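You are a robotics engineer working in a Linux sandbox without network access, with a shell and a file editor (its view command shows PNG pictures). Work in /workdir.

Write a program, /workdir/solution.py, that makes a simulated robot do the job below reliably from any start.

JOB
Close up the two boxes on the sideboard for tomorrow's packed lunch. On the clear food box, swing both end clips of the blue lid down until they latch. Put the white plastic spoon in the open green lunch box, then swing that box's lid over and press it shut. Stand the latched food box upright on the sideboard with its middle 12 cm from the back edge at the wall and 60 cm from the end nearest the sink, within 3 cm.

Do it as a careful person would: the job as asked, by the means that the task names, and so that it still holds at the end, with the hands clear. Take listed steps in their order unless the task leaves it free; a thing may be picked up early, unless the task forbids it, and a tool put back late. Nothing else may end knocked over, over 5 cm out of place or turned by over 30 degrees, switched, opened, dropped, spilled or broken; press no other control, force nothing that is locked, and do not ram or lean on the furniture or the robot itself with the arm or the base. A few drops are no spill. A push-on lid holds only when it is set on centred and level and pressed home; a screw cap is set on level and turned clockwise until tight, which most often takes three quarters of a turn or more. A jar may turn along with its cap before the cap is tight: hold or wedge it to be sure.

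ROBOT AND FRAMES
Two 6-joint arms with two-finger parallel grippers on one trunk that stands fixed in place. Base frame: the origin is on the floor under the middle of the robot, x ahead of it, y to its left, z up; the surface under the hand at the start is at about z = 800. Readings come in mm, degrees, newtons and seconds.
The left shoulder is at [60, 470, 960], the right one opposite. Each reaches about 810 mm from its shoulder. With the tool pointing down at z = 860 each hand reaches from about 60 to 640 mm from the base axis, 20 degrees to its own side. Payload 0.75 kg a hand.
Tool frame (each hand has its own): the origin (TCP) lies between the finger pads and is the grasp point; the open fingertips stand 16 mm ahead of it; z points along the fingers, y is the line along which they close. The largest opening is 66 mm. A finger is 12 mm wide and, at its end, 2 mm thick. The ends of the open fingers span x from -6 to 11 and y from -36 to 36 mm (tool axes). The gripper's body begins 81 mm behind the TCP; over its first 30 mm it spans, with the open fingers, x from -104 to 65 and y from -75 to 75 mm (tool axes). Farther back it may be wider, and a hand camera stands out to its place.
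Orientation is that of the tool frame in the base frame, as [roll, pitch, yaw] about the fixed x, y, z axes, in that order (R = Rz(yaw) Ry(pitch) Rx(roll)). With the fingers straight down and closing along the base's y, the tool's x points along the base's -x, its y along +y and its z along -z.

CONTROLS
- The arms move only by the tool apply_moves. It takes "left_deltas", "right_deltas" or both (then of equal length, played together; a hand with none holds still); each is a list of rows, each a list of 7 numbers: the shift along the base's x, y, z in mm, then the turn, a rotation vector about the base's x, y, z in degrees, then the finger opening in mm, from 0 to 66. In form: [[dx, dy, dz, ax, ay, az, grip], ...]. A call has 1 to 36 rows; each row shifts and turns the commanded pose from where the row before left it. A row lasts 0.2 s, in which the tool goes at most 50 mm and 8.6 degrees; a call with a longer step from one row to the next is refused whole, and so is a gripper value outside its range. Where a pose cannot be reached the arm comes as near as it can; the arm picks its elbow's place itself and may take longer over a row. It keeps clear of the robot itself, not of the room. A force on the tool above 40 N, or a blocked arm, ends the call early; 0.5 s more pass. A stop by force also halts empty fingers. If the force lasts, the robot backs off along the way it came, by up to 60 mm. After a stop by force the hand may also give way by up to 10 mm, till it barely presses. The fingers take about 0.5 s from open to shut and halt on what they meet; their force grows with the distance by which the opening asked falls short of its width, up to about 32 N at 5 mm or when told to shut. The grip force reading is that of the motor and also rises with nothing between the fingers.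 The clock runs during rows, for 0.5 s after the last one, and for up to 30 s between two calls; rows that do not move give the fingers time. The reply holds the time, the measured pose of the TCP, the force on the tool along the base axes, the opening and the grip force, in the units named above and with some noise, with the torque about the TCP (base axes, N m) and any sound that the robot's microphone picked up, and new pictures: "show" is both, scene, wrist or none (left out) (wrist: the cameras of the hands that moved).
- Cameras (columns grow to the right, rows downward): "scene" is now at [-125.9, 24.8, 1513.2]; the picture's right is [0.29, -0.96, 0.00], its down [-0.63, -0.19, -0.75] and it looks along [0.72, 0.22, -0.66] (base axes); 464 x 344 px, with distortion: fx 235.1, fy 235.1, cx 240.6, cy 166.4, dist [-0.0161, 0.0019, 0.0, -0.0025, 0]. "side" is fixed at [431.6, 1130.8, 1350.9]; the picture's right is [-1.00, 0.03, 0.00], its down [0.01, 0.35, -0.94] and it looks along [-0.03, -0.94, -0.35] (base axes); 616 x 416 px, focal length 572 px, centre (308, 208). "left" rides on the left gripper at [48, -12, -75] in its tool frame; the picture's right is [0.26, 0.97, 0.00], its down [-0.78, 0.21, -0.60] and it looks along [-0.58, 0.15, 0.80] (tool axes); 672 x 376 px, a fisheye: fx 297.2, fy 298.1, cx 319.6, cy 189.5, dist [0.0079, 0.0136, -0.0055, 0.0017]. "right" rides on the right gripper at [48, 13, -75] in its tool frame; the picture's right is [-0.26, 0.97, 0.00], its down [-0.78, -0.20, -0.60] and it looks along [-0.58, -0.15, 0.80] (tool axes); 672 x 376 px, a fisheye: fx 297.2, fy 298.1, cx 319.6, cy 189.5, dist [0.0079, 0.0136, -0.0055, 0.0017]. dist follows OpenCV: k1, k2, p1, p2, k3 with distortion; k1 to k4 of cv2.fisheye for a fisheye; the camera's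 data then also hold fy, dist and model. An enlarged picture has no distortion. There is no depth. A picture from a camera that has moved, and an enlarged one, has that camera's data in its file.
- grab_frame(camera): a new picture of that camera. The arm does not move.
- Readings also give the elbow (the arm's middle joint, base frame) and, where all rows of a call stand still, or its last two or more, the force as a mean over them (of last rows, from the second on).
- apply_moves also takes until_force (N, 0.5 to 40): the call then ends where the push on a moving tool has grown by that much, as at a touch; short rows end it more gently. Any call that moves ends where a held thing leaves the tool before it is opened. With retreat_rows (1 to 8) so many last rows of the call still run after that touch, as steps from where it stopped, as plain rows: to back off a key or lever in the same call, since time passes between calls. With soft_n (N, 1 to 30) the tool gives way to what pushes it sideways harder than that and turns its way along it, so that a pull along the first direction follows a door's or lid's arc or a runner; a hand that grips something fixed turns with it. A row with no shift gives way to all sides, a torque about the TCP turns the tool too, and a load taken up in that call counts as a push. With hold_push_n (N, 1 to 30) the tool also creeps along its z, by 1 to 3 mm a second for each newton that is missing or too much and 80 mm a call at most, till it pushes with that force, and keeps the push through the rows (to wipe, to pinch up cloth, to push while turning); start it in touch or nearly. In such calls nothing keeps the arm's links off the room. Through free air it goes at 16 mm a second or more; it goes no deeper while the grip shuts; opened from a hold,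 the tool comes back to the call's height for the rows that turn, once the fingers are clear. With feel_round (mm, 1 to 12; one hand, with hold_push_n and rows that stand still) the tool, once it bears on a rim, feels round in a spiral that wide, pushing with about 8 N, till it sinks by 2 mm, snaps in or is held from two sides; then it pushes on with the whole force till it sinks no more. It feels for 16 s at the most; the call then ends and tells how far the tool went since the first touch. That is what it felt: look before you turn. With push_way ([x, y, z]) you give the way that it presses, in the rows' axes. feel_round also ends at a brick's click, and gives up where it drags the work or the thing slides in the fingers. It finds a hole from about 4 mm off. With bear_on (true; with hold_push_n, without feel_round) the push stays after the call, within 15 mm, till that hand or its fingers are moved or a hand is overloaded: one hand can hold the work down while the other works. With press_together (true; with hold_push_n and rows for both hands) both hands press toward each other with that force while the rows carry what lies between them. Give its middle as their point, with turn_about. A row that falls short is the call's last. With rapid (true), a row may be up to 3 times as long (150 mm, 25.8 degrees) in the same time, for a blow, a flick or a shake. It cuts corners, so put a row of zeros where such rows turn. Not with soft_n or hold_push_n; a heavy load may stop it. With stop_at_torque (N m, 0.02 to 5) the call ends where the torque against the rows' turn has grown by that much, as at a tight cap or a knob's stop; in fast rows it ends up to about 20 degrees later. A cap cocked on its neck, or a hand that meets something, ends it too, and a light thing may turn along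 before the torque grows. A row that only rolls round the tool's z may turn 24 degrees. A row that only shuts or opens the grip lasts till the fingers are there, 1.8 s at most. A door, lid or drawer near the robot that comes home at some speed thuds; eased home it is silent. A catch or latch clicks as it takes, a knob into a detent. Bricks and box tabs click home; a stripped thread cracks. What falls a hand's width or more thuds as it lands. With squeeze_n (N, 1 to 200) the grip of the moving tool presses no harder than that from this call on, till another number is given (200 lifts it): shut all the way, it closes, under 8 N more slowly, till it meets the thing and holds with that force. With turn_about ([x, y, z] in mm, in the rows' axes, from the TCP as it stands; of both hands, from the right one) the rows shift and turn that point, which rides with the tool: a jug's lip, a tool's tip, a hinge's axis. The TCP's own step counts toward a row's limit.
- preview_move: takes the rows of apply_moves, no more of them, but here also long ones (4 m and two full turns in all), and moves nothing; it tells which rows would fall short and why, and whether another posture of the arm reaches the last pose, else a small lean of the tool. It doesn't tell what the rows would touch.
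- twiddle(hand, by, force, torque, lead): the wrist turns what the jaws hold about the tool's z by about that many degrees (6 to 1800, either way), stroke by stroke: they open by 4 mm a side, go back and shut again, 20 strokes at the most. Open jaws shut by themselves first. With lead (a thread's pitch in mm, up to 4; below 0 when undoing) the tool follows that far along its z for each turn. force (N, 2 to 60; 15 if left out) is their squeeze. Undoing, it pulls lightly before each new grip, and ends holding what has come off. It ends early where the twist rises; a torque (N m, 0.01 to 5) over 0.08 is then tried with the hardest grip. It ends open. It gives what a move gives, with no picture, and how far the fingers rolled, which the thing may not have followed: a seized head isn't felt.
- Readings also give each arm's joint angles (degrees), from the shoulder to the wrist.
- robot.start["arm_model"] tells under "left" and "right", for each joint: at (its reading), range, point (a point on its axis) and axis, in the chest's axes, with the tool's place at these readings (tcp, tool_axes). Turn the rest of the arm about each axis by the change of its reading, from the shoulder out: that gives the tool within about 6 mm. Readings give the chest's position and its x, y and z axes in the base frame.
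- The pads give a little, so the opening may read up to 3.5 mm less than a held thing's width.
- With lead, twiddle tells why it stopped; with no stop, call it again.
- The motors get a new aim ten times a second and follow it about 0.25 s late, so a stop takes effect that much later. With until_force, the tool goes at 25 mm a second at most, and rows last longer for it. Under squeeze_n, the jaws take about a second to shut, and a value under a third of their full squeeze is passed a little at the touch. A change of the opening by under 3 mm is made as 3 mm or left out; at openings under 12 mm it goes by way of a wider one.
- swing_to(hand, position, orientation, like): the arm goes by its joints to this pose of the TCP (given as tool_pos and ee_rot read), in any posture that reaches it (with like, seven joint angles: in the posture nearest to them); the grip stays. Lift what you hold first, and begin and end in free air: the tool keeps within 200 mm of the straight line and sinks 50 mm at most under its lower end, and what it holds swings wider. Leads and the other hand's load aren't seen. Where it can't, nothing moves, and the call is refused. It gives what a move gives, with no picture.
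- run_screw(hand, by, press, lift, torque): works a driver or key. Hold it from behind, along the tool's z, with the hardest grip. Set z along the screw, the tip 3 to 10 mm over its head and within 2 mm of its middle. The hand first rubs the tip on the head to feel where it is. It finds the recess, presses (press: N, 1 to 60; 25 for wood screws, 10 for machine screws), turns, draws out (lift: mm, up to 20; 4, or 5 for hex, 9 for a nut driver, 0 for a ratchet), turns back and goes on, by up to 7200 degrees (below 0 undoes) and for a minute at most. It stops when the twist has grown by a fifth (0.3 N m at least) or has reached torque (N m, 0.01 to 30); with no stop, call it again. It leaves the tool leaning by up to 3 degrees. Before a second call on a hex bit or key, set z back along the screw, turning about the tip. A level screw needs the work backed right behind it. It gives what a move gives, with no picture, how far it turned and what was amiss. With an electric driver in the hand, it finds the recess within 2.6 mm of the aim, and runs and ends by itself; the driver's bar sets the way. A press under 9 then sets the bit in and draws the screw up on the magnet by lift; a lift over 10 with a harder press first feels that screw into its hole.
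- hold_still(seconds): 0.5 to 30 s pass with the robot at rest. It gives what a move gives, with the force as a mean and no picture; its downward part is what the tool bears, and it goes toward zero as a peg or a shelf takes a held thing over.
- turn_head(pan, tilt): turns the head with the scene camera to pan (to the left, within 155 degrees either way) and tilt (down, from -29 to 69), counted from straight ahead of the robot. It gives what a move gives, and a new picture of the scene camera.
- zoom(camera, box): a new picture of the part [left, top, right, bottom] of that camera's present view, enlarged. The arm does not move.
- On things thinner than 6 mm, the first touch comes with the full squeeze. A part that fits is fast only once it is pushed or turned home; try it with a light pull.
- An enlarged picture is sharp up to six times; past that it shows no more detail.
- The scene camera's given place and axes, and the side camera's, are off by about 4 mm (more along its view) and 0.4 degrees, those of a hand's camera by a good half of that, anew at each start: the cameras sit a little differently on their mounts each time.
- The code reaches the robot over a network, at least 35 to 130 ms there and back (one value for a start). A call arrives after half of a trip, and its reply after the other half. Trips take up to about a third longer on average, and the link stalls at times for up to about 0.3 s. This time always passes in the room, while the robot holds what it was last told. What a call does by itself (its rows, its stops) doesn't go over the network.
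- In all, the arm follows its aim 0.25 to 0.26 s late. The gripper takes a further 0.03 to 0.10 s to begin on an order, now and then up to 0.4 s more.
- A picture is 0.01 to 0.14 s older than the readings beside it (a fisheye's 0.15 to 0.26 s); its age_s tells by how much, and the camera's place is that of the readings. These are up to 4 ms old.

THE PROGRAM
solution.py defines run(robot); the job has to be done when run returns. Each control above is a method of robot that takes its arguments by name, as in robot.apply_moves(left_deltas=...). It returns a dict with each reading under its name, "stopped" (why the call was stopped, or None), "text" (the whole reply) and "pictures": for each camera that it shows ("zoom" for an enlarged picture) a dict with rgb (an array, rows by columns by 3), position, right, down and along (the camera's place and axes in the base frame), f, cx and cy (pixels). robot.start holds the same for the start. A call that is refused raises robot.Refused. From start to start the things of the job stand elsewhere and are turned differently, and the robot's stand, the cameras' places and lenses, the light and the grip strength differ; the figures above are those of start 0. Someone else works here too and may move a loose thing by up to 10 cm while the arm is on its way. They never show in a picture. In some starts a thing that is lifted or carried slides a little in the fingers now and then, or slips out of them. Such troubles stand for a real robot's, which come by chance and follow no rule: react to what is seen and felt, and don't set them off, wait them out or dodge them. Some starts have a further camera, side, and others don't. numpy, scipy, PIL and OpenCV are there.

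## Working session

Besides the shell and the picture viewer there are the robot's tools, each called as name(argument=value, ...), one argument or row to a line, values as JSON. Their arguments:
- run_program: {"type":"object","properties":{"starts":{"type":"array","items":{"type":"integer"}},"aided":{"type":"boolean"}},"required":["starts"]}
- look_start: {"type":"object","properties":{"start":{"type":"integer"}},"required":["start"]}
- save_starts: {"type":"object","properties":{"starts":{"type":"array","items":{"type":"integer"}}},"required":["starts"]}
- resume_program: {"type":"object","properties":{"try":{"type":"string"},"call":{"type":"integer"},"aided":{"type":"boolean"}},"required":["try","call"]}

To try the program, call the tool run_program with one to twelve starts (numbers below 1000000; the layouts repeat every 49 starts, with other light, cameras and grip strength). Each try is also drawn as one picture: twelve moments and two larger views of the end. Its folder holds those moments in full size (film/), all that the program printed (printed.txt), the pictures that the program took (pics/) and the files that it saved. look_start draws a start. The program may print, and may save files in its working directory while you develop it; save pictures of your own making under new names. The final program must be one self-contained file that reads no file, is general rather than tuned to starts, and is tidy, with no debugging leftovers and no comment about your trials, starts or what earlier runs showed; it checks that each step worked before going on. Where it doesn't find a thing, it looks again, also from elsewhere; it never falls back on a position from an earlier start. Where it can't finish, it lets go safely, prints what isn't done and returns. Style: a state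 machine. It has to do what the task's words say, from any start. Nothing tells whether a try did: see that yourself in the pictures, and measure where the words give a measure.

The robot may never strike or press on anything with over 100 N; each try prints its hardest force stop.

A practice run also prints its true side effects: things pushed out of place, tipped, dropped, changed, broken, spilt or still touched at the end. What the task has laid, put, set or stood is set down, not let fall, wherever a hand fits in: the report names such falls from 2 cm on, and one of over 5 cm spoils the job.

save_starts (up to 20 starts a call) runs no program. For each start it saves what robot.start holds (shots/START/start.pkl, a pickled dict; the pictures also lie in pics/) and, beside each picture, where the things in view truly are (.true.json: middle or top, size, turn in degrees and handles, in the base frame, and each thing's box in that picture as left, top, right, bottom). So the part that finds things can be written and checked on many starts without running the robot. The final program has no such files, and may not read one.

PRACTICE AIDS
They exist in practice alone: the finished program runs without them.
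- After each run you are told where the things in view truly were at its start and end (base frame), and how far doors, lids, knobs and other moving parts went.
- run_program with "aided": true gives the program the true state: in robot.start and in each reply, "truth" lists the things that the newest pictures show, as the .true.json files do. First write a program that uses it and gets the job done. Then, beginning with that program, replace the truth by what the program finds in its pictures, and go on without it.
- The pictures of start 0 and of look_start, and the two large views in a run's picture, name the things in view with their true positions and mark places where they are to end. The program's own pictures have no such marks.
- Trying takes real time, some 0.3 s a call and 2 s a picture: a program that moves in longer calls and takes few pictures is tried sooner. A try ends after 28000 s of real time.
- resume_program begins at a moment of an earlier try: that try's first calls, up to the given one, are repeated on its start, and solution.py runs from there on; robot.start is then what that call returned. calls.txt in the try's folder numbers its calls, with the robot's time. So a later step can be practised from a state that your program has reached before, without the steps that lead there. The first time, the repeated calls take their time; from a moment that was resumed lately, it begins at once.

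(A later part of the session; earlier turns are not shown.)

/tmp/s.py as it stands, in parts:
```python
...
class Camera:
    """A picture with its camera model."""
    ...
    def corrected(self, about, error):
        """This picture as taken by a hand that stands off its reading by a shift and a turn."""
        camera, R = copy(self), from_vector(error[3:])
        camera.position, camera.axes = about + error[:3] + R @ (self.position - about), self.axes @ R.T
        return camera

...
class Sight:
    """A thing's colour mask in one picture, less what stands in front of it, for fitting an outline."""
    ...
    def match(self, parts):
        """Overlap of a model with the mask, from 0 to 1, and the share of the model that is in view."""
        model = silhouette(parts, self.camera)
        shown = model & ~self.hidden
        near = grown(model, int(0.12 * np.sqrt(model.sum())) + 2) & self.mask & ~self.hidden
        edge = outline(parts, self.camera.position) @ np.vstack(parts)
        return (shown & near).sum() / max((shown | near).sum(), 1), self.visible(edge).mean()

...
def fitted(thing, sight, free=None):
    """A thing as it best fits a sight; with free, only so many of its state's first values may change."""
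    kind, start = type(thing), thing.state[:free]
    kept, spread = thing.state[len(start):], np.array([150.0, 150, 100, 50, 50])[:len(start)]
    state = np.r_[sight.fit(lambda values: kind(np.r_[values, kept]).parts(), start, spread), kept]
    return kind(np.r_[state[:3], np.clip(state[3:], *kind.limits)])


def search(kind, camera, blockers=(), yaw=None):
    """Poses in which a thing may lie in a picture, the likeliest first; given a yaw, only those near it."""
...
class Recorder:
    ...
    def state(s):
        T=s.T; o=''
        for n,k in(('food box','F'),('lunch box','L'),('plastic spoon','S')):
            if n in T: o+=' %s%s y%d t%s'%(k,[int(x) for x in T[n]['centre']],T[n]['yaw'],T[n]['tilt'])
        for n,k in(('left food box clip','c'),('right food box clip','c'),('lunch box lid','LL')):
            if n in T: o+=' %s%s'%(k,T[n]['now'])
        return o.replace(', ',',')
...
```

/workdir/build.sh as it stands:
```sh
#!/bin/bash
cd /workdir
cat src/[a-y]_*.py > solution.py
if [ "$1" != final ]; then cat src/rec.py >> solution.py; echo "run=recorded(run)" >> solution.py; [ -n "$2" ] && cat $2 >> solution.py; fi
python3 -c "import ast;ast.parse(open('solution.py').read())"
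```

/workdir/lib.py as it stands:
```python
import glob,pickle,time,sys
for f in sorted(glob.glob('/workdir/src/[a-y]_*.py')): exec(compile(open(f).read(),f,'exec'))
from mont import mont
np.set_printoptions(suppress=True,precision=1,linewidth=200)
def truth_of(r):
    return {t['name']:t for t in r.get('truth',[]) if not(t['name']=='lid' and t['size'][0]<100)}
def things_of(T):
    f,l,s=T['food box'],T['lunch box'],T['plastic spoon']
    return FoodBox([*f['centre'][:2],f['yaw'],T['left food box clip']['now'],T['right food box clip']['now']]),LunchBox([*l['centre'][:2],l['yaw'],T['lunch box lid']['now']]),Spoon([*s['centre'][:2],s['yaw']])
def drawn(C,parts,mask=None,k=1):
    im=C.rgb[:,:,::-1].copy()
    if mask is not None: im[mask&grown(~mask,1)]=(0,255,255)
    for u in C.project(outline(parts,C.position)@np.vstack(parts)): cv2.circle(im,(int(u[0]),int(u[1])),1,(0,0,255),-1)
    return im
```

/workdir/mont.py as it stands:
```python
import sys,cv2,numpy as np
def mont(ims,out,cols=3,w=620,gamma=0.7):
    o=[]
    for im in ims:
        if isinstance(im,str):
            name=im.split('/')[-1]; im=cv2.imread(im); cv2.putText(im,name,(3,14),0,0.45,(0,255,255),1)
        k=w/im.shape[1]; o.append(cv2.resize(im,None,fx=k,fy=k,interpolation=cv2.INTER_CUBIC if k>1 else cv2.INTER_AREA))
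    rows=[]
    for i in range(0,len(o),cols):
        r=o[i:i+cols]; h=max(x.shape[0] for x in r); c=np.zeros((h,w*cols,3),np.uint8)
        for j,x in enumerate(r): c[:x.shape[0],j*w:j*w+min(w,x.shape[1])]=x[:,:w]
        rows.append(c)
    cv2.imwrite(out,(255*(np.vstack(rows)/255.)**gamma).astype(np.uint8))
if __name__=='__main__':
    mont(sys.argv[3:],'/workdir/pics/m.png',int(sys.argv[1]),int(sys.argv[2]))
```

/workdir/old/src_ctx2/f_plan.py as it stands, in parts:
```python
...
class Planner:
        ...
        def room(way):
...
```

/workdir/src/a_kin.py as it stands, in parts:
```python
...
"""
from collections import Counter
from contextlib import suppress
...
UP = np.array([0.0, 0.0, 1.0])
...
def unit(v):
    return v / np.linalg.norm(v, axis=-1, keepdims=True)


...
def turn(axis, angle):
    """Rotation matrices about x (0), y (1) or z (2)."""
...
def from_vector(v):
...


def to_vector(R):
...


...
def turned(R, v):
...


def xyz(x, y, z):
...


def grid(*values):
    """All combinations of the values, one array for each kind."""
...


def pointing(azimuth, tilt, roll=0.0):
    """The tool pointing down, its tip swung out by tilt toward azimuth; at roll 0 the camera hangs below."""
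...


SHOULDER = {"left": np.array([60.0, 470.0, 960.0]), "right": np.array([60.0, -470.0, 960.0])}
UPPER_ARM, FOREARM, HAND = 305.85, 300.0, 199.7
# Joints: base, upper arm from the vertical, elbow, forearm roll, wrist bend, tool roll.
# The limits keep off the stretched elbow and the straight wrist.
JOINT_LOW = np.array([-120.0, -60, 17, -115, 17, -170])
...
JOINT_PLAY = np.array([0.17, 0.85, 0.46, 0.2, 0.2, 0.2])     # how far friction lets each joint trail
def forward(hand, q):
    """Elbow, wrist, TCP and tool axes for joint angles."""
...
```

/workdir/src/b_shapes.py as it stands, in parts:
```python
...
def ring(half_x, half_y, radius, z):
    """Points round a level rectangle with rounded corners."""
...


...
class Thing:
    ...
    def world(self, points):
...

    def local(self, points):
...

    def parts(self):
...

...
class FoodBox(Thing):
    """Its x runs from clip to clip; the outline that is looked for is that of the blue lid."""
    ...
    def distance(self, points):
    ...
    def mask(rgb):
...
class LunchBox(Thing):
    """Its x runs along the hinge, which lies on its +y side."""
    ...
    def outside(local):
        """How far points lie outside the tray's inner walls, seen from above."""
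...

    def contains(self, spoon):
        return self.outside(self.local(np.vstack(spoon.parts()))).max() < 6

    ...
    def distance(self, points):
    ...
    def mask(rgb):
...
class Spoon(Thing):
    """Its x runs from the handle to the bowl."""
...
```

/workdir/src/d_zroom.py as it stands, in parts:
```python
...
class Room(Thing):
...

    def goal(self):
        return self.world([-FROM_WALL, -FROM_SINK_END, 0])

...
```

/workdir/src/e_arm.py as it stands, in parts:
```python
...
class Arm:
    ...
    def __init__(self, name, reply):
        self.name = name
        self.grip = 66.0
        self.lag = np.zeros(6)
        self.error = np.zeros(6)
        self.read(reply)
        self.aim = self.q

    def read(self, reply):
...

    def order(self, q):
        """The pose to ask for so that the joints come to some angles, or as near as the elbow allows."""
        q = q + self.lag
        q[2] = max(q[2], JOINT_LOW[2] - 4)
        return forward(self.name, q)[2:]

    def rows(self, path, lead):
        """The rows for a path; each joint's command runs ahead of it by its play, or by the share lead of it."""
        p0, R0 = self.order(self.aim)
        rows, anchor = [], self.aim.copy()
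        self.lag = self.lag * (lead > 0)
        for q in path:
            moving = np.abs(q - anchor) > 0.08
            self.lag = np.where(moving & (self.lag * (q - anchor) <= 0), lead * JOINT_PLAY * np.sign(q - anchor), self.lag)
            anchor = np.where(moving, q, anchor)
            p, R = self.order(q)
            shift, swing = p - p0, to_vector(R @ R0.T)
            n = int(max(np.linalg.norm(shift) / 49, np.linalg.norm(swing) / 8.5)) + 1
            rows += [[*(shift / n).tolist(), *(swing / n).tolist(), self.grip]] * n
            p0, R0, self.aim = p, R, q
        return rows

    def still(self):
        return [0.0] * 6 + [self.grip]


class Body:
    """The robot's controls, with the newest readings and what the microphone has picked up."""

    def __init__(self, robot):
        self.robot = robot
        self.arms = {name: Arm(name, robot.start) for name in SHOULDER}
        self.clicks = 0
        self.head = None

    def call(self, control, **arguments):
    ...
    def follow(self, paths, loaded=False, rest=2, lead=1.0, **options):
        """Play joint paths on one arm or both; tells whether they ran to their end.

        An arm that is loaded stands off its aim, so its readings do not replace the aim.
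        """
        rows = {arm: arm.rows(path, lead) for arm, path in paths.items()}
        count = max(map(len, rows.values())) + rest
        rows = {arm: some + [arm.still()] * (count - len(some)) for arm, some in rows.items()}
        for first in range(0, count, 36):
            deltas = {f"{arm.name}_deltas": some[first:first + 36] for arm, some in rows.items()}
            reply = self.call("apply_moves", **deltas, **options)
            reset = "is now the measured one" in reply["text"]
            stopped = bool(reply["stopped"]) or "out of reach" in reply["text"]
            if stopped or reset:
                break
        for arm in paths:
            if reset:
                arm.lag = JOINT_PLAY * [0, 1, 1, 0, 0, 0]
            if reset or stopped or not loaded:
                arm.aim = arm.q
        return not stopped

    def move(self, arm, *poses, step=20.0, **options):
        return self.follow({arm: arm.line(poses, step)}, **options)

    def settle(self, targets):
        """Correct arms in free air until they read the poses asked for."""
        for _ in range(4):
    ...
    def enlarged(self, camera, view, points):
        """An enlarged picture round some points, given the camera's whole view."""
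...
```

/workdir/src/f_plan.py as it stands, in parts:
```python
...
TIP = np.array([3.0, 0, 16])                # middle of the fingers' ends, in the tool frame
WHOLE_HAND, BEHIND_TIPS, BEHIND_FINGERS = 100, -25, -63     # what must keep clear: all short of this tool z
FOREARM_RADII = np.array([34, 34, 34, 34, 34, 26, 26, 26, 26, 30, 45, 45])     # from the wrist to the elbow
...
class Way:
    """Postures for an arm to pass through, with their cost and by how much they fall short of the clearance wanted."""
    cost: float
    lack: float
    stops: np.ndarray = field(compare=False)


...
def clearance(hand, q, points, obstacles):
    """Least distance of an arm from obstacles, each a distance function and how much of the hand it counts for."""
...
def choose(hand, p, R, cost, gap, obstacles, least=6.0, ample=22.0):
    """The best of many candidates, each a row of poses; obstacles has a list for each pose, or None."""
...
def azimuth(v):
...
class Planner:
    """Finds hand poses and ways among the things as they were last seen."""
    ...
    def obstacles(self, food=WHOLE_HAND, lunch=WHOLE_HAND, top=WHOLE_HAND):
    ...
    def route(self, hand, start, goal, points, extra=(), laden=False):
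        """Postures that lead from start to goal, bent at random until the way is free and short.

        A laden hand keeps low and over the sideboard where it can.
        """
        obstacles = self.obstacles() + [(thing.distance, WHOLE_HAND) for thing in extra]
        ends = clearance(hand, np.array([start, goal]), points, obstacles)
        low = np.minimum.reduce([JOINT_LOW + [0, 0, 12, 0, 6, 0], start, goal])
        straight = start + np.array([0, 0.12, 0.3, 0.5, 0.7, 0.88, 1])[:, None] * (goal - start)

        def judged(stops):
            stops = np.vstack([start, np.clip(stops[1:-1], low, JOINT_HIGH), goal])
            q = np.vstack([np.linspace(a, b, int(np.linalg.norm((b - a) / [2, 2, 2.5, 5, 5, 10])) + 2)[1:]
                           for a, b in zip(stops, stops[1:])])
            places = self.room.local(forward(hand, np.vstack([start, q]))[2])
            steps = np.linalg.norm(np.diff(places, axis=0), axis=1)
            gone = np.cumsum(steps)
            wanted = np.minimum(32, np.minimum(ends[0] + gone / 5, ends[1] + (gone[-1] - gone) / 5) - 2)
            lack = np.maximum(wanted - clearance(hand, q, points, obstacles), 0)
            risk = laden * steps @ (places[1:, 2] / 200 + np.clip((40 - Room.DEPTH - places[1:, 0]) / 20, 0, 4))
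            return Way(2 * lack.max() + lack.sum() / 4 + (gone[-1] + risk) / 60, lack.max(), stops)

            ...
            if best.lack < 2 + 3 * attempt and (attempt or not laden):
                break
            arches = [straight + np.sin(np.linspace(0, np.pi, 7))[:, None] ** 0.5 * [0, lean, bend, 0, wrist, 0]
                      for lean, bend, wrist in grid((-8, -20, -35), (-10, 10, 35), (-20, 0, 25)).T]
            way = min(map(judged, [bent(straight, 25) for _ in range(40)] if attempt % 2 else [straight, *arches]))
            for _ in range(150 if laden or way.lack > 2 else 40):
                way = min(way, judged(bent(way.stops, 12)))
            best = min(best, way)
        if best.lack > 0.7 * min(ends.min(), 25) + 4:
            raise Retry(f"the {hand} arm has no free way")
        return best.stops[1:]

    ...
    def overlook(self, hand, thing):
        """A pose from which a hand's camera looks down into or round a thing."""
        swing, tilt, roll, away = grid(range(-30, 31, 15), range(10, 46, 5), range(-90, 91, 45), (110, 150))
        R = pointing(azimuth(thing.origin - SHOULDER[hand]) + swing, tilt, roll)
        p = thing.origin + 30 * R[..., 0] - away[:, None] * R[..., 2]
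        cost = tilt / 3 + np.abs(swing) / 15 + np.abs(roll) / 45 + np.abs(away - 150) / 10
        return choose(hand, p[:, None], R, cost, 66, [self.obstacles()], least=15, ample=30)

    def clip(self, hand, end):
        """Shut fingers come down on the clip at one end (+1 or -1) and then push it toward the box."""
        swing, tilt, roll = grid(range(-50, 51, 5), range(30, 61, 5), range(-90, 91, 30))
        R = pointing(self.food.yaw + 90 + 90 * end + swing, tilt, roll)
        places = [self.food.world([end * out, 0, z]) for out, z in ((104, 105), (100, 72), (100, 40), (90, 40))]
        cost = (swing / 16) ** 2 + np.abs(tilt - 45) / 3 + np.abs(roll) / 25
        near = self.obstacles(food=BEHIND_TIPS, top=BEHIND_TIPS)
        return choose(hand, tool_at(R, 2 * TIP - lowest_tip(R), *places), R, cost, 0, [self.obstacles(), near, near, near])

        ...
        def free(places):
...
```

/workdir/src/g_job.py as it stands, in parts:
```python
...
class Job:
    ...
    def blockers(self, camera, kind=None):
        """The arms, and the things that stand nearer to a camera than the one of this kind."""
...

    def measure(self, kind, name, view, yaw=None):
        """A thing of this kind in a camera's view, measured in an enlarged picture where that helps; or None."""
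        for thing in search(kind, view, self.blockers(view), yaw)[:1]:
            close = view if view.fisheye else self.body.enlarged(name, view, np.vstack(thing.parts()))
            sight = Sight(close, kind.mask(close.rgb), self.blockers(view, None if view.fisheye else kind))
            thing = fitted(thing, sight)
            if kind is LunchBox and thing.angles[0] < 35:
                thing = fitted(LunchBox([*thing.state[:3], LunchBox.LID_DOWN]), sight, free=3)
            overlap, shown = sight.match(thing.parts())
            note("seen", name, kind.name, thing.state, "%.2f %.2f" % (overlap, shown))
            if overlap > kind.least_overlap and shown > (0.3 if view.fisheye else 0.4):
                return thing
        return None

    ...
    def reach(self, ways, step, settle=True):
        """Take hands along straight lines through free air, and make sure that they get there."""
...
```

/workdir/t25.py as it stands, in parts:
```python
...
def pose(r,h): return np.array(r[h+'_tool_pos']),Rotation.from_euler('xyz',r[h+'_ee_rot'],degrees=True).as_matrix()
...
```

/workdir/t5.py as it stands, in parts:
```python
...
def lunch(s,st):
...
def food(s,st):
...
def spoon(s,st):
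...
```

```bash
cd /workdir && python3 - <<'E'
s=open('src/e_arm.py').read()
s=s.replace('''        self.lag = np.zeros(6)
        self.error = np.zeros(6)
        self.read(reply)
        self.aim = self.q
''','''        self.lag = np.zeros(6)      # by how much each joint's command runs ahead of it
        self.offset = np.zeros(6)   # by what further shift and turn the wrist's command stands off
        self.error = np.zeros(6)    # by what shift and turn the hand truly stands off its reading
        self.read(reply)
        self.aim, self.told = self.q, (self.p, self.R)
''')
a=s.index('    def order(self, q)'); b=s.index('    def still(self)')
s=s[:a]+'''    def order(self, q):
        """The pose to ask for so that the joints come to some angles, or as near as the arm reaches."""
        _, wrist, _, R = forward(self.name, q + self.lag)
        shift, swing = self.offset.reshape(2, 3) @ turn(2, -q[0])
        out, R = wrist + shift - SHOULDER[self.name], from_vector(swing) @ R
        return SHOULDER[self.name] + out * min(1, REACH / np.linalg.norm(out)) + HAND * R[:, 2], R

    def take_stock(self):
        """Make the readings the aim, and learn how far the command stands off them."""
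        self.aim = self.q
        (p0, R0), (_, wrist, _, R) = self.told, forward(self.name, self.q + self.lag)
        self.offset = (np.array([p0 - HAND * R0[:, 2] - wrist, to_vector(R0 @ R.T)]) @ turn(2, self.q[0])).ravel()

    def rows(self, path, lead):
        """The rows for a path; each joint's command runs ahead of it by its play, or by the share lead of it."""
        (p0, R0), rows, anchor = self.told, [], self.aim.copy()
        self.lag = self.lag * (lead > 0)
        for q in path:
            moving = np.abs(q - anchor) > 0.08
            self.lag = np.where(moving & (self.lag * (q - anchor) <= 0), lead * JOINT_PLAY * np.sign(q - anchor), self.lag)
            anchor = np.where(moving, q, anchor)
            p, R = self.order(q)
            shift, swing = p - p0, to_vector(R @ R0.T)
            n = int(max(np.linalg.norm(shift) / 49, np.linalg.norm(swing) / 8.5)) + 1
            rows += [[*(shift / n).tolist(), *(swing / n).tolist(), self.grip]] * n
            p0, R0, self.aim = p, R, q
        return rows

    def played(self, rows):
        """Keep count of the commanded pose."""
        for row in rows:
            self.told = self.told[0] + row[:3], from_vector(row[3:6]) @ self.told[1]

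'''+s[b:]
a=s.index('        for first in range(0, count, 36):'); b=s.index('    def move(self, arm')
s=s[:a]+'''        for first in range(0, count, 36):
            reply = self.call("apply_moves", **{f"{arm.name}_deltas": rows[arm][first:first + 36] for arm in rows}, **options)
            reset = "is now the measured one" in reply["text"]
            short = re.search(r"out of reach.*?row (\\d+)", reply["text"])
            stopped = bool(reply["stopped"] or short)
            for arm in paths:
                arm.played(rows[arm][first:first + (int(short[1]) if short else 36)])
            if stopped or reset:
                break
        for arm in paths:
            if reset:
                arm.told, arm.lag = (arm.p, arm.R), JOINT_PLAY * [0, 1, 1, 0, 0, 0]
            elif "hold_push_n" in options:      # the command has crept down to about here
                arm.told = xyz(*arm.told[0][:2], arm.p[2] - 14), arm.told[1]
            if reset or stopped or not loaded:
                arm.take_stock()
        return not stopped

'''+s[b:]
open('src/e_arm.py','w').write(s)
s=open('src/a_kin.py').read()
s=s.replace('from collections import Counter','import re\nfrom collections import Counter')
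s=s.replace('UPPER_ARM, FOREARM, HAND = 305.85, 300.0, 199.7\n','UPPER_ARM, FOREARM, HAND = 305.85, 300.0, 199.7\nREACH = 602.0       # the farthest that a wrist is sent from its shoulder\n')
open('src/a_kin.py','w').write(s)

s=open('src/f_plan.py').read()
s=s.replace('''    """Postures for an arm to pass through, with their cost and by how much they fall short of the clearance wanted."""
    cost: float
    lack: float
''','''    """Postures for an arm to pass through, with their cost, their least clearance and what that falls short by."""
    cost: float
    clearance: float
    lack: float
''')
s=s.replace('''            lack = np.maximum(wanted - clearance(hand, q, points, obstacles), 0)
''','''            free = clearance(hand, q, points, obstacles)
            lack = np.maximum(wanted - free, 0)
''')
s=s.replace('(gone[-1] + risk) / 60, lack.max(), stops)','(gone[-1] + risk) / 60, free.min(), lack.max(), stops)')
s=s.replace('if best.lack > 0.7 * min(ends.min(), 25) + 4:','if best.clearance < min(10, ends.min() - 5):')
s=s.replace('low = np.minimum.reduce([JOINT_LOW + [0, 0, 12, 0, 6, 0], start, goal])','low = np.clip(np.minimum(start, goal), JOINT_LOW, JOINT_LOW + [0, 0, 12, 0, 6, 0])')
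open('src/f_plan.py','w').write(s)

s=open('src/b_shapes.py').read()
s=s.replace('''    def contains(self, spoon):''','''    def near_walls(self, eye):
        """The parts of the tray's wall that stand between an eye and its floor."""
        rim = self.world(ring(101, 65, 22, self.RIM))
        return [np.array([a, b, a - self.RIM * UP, b - self.RIM * UP]) for a, b in zip(rim, np.roll(rim, -1, 0))
                if np.cross(b - a, eye - a)[2] < 0]

    def contains(self, spoon):''')
open('src/b_shapes.py','w').write(s)
E
cat > t26.py <<'E'
# spoon-in-box check on all saved peeks
from lib import *
import os
ims=[]
for run in sorted(glob.glob('runs/02[4-9]*')+glob.glob('runs/0[3-9]*')):
    if not os.path.exists(run+'/aligns.pkl'): continue
    A=pickle.load(open(run+'/aligns.pkl','rb')); log=pickle.load(open(run+'/log.pkl','rb')); lines=open(run+'/out.txt').read().split('\n')
    for a in A:
        k=[i for i,l in enumerate(lines) if l.startswith('#%d '%a['n'])][0]
        if a['thing'][0]!='LunchBox' or ' g66' not in lines[k-1]: continue
        L=LunchBox(a['thing'][1]); C=Camera(a['pic']).corrected(a['p'],a['error'])
        bl=[(p-a['p'])@from_vector(a['error'][3:]).T+a['p']+a['error'][:3] for p in a['blockers']]+L.near_walls(C.position)
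        f=search(Spoon,C,bl); f=[t for t in f if L.contains(t)] or f
        S=Sight(C,Spoon.mask(C.rgb),bl)
        print(run[5:],a['n'],[(t.state.round(),np.round(S.match(t.parts()),2).tolist(),bool(L.contains(t))) for t in f[:1]],lines[k-1].split(' S')[-1][:24])
        im=drawn(C,f[0].parts(),S.mask) if f else C.rgb[:,:,::-1].copy(); im[S.hidden]=im[S.hidden]//2; ims.append(im)
mont(ims[:8],'pics/m.png',2,672)
E
python3 t26.py
```

```text
024_start106 74 [(array([541., 114., 106.]), [0.96, 1.0], True)] [542,110,810] y106 t0 c0
024_start108 58 [(array([586.,  53., 347.]), [0.87, 0.8], True)] [580,49,810] y-13 t0 c0.
024_start123 66 [(array([637., 160.,  39.]), [0.93, 0.48], True)] [622,151,810] y42 t0 c0.
024_start123 82 [(array([634., 161.,  40.]), [0.93, 0.48], True)] [622,151,810] y42 t0 c0.
024_start123 101 [(array([635., 161.,  41.]), [0.92, 0.53], True)] [622,151,810] y42 t0 c0.
024_start123 123 [(array([635., 162.,  41.]), [0.93, 0.5], True)] [622,151,810] y42 t0 c0.
024_start123 142 [(array([635., 160.,  41.]), [0.92, 0.49], True)] [622,151,810] y42 t0 c0.
024_start123 160 [(array([636., 161.,  42.]), [0.94, 0.51], True)] [622,151,810] y42 t0 c0.
024_start123 178 [(array([379., 265., 100.]), [0.82, 0.17], False)] [622,151,810] y42 t0 c0.
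024_start123 200 [(array([635., 160.,  40.]), [0.93, 0.49], True)] [622,151,810] y42 t0 c0.
024_start123 221 [(array([417., 146., 124.]), [0.69, 0.3], False)] [622,151,810] y42 t0 c0.
024_start129 50 [(array([508., 189.,  98.]), [0.95, 1.0], True)] [513,192,810] y98 t0 c0.
024_start133 49 [(array([586., 118.,  87.]), [0.96, 0.83], True)] [582,127,810] y87 t0 c0.
```

View /workdir/pics/m.png

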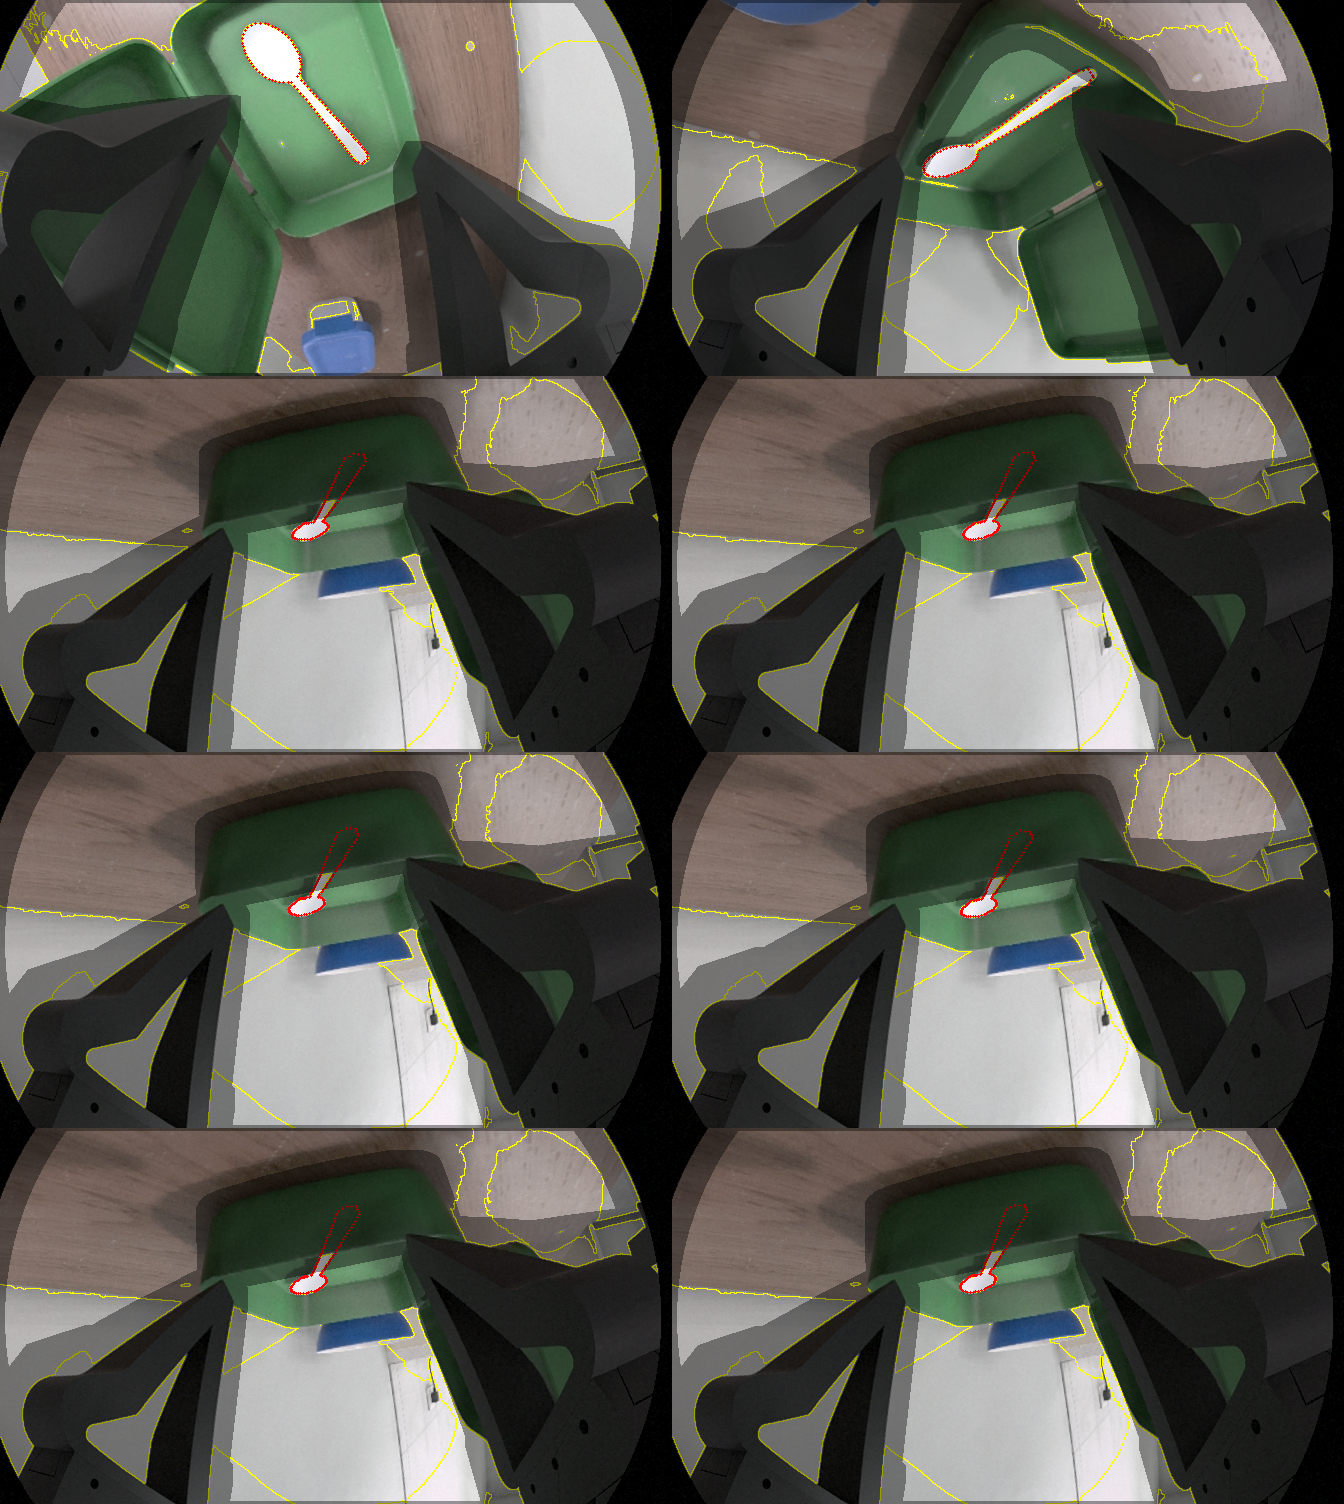

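```bash
cd /workdir && cat > t27.py <<'E'
from lib import *
import os
for run in sorted(sum([glob.glob('runs/'+a+'*') for a in sys.argv[1:]],[])):
    if not os.path.exists(run+'/log.pkl'): continue
    log=pickle.load(open(run+'/log.pkl','rb')); o=[]
    for n,((name,kw),r) in enumerate(log):
        T=truth_of(r)
        if name=='apply_moves' and 'plastic spoon' in T:
            for h in('left','right'):
                if h+'_deltas' in kw and kw[h+'_deltas'][-1][6]==0 and r[h+'_finger_gap']>0.2 and r[h+'_finger_gap']<16:
                    p=np.array(r[h+'_tool_pos']); R=Rotation.from_euler('xyz',r[h+'_ee_rot'],degrees=True).as_matrix(); s=T['plastic spoon']
                    o.append('%s g%.0f'%(((np.array(s['centre'])-p)@R).round().astype(int).tolist(),r[h+'_finger_gap']))
    if o: print(run[5:],o[0],o[len(o)//2],o[-2] if len(o)>1 else '',o[-1],len(o))
E
python3 t27.py 01 02
```

```text
Traceback (most recent call last):
  File "/workdir/t27.py", line 6, in <module>
    for n,((name,kw),r) in enumerate(log):
           ^^^^^^^^^
ValueError: too many values to unpack (expected 2)
```

```bash
cd /workdir && ls runs | cut -c1-3 | uniq -c | tr '\n' ' '; python3 t27.py 015 016 017 018 019 02 2>&1 | tail -40
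```

```text
      1 002       1 004       1 005       1 006       1 007       1 008       3 009       2 010      12 011       1 012       1 013       6 014       1 015       1 016       1 017       1 018       6 019      10 020       1 021       1 022       1 023       6 024 019_start100 [17, 4, 10] g8 [5, -1, 12] g8 [5, -1, 12] g8 [5, -2, 12] g8 6
019_start103 [-11, 5, 7] g9 [-14, 1, 11] g9 [-14, 1, 11] g9 [-14, 1, 10] g9 8
019_start107 [1, -5, 15] g7 [5, -1, 11] g7 [6, 0, 11] g7 [6, -1, 12] g7 8
019_start112 [1, 1, 12] g7 [3, 5, 12] g7 [4, 5, 12] g7 [4, 5, 12] g7 6
019_start98 [12, -2, 11] g8 [15, 1, 10] g8 [15, 0, 11] g8 [15, 0, 11] g8 6
019_start99 [-2, -1, 12] g7 [-3, 0, 11] g7 [-2, 1, 12] g7 [-2, 0, 12] g7 8
020_start102 [6, -1, 14] g7 [3, -1, 16] g7 [2, -1, 16] g7 [1, -1, 16] g7 7
020_start106 [15, -2, 4] g9 [11, 2, 1] g1 [11, 2, 1] g1 [12, 6, 1] g1 3
020_start111 [3, -7, 7] g8 [-6, -7, 13] g7 [-7, -7, 13] g7 [-6, -7, 14] g7 8
020_start124 [5, -6, 6] g7 [5, -8, 13] g7 [6, -9, 14] g7 [5, -9, 14] g7 8
020_start127 [-1, 5, 18] g7 [0, 5, 18] g7 [-1, 5, 17] g7 [-1, 4, 17] g7 9
020_start147 [13, -3, 10] g8 [16, 0, 10] g8 [15, 0, 10] g8 [16, 0, 11] g8 6
020_start148 [-5, -1, 12] g8 [-6, 1, 12] g8 [-6, 0, 12] g8 [-7, 0, 12] g8 9
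024_start106 [2, 1, 11] g7 [3, 0, 12] g7 [3, 0, 12] g7 [3, -1, 12] g7 6
024_start108 [10, -5, 17] g8 [11, -2, 16] g8 [11, -3, 17] g8 [11, -5, 17] g8 7
024_start123 [-6, -4, 14] g7 [-4, -2, 19] g7 [-5, -2, 19] g7 [-6, -2, 18] g7 9
024_start127 [-4, 3, 13] g7 [-4, 4, 11] g7 [-4, 3, 12] g7 [-4, 3, 13] g7 6
024_start129 [13, -3, 9] g8 [12, 0, 9] g8 [11, 1, 8] g8 [12, 0, 9] g8 8
024_start133 [-4, -2, 12] g8 [-2, 0, 14] g7 [-2, -1, 14] g7 [-3, -1, 14] g7 8
```

```bash
cd /workdir && python3 - <<'E'
s=open('src/f_plan.py').read()
a=s.index('        swing, tilt, roll, away = grid(range(-30, 31, 15), range(10, 46, 5)'); b=s.index('    def clip(self, hand, end)')
s=s[:a]+'''        swing, tilt, roll, away = grid(range(-30, 31, 15), range(10, 56, 5), range(-160, 161, 40), (80, 115, 150))
        R = pointing(azimuth(thing.origin - SHOULDER[hand]) + swing, tilt, roll)
        p = thing.origin + 30 * R[..., 0] - away[:, None] * R[..., 2]
        slant = np.degrees(np.arccos(unit(p + turned(R, HAND_CAMERA) - thing.origin)[:, 2]))
        cost = np.maximum(slant, 25) / 2 + np.abs(swing) / 15 + np.abs(roll) / 60 + np.abs(away - 150) / 12
        return choose(hand, p[:, None], R, cost, 66, [self.obstacles()], least=15, ample=30)

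'''+s[b:]
s=s.replace('''WHOLE_HAND, BEHIND_TIPS''','''HAND_CAMERA = np.array([48.0, 0, -75])
WHOLE_HAND, BEHIND_TIPS''',1)
open('src/f_plan.py','w').write(s)

s=open('src/g_job.py').read()
a=s.index('        for thing in search(kind, view, self.blockers(view), yaw)[:1]:'); b=s.index('            thing = fitted(thing, sight)')
s=s[:a]+'''        walls = self.lunch.near_walls(view.position) if view.fisheye and kind is Spoon else []
        for thing in [thing for thing in search(kind, view, self.blockers(view) + walls, yaw) if self.plausible(thing)][:1]:
            close = view if view.fisheye else self.body.enlarged(name, view, np.vstack(thing.parts()))
            sight = Sight(close, kind.mask(close.rgb), self.blockers(view, None if view.fisheye else kind) + walls)
'''+s[b:]
s=s.replace('''    def measure(self, kind, name, view, yaw=None):''','''    def plausible(self, thing):
        """Whether a find lies on the sideboard and, if it is the spoon, not within the food box."""
        return ((self.room is None or self.room.bears(thing))
                and (type(thing) is not Spoon or self.food.distance(thing.origin + 30 * UP) > -10))

    def measure(self, kind, name, view, yaw=None):''')
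open('src/g_job.py','w').write(s)
s=open('src/d_zroom.py').read()
s=s.replace('''    def goal(self):''','''    def bears(self, thing):
        x, y, _ = self.local(thing.origin)
        return -self.DEPTH - 20 < x < 10 and y < 20

    def goal(self):''')
open('src/d_zroom.py','w').write(s)
s=open('src/b_shapes.py').read()
s=s.replace("return self.outside(self.local(np.vstack(spoon.parts()))).max() < 6","return self.outside(self.local(np.vstack(spoon.parts()))).max() < 8")
open('src/b_shapes.py','w').write(s)
E
cat > t28.py <<'E'
from t7 import *
for s in range(40):
    if not os.path.exists(f'shots/{s}/start.pkl'): continue
    R,F,L,S=world(s); P=Planner(R,FoodBox([*F.state[:3],0,0]),L); o='%2d'%s
    for h in SHOULDER:
        pl=P.overlook(h,L)
        if pl: p,Rr=pl.poses[0]; c=p+Rr@HAND_CAMERA-L.origin; o+=' | %s %3.0f slant %2.0f d%3.0f'%(h[0],pl.score,np.degrees(np.arccos(unit(c)[2])),np.linalg.norm(c))
    print(o,end='\n' if s%2 else '      ')
E
python3 t28.py; ./build.sh
```

```text
 0 | l  32 slant 23 d238 | r  21 slant 43 d238       1 | l  32 slant 26 d238 | r  22 slant 37 d238
 2 | l  32 slant 23 d238 | r  30 slant 23 d238       3 | l  32 slant 16 d238
 4 | l  32 slant 22 d238 | r  -0 slant 70 d238       5 | l  29 slant 17 d238 | r  13 slant 43 d238
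 6 | l  32 slant 23 d238 | r  13 slant 33 d238       7 | l  32 slant 23 d238 | r  -5 slant 60 d238
 8 | l  32 slant 23 d238 | r  25 slant 28 d238       9 | l  32 slant 16 d238
10 | l  29 slant 18 d238 | r  31 slant 26 d238      11 | l  32 slant 23 d238 | r  21 slant 37 d238
12 | l  30 slant 30 d238 | r  29 slant 28 d238      13 | l  31 slant 26 d238
14 | l  32 slant 23 d238 | r  32 slant 22 d238      15 | l  32 slant 23 d238
16 | l  32 slant 23 d238 | r  21 slant 38 d238      17 | l  30 slant 17 d238 | r   6 slant 47 d238
18 | l  32 slant 23 d238 | r  30 slant 23 d238      19 | l  32 slant 23 d238 | r  29 slant 23 d238
20 | l  29 slant 18 d238 | r  31 slant 26 d238      21 | l  32 slant 23 d238 | r -15 slant 74 d238
22 | l  32 slant 16 d238 | r  29 slant 28 d238      24 | l  32 slant 26 d238 | r  30 slant 23 d238      25 | l  20 slant  7 d238 | r  19 slant 43 d238
26 | l  32 slant 22 d238 | r  31 slant 26 d238      27 | l  32 slant 16 d238 | r  14 slant 37 d238
29 | l  27 slant 30 d238 | r  14 slant 43 d238
30 | l  32 slant 26 d238 | r  25 slant 33 d238      31 | l  32 slant 23 d238 | r  26 slant 33 d238
32 | l  32 slant 23 d238 | r   8 slant 38 d238      33 | l  32 slant 16 d238
35 | l  32 slant 26 d238 | r  29 slant 28 d238
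36 | l  32 slant 23 d238 | r  -6 slant 60 d238      37 | l  32 slant 26 d238
38 | l  32 slant 26 d238 | r  17 slant 37 d238      39 | l  32 slant 26 d238 | r   2 slant 43 d238
```

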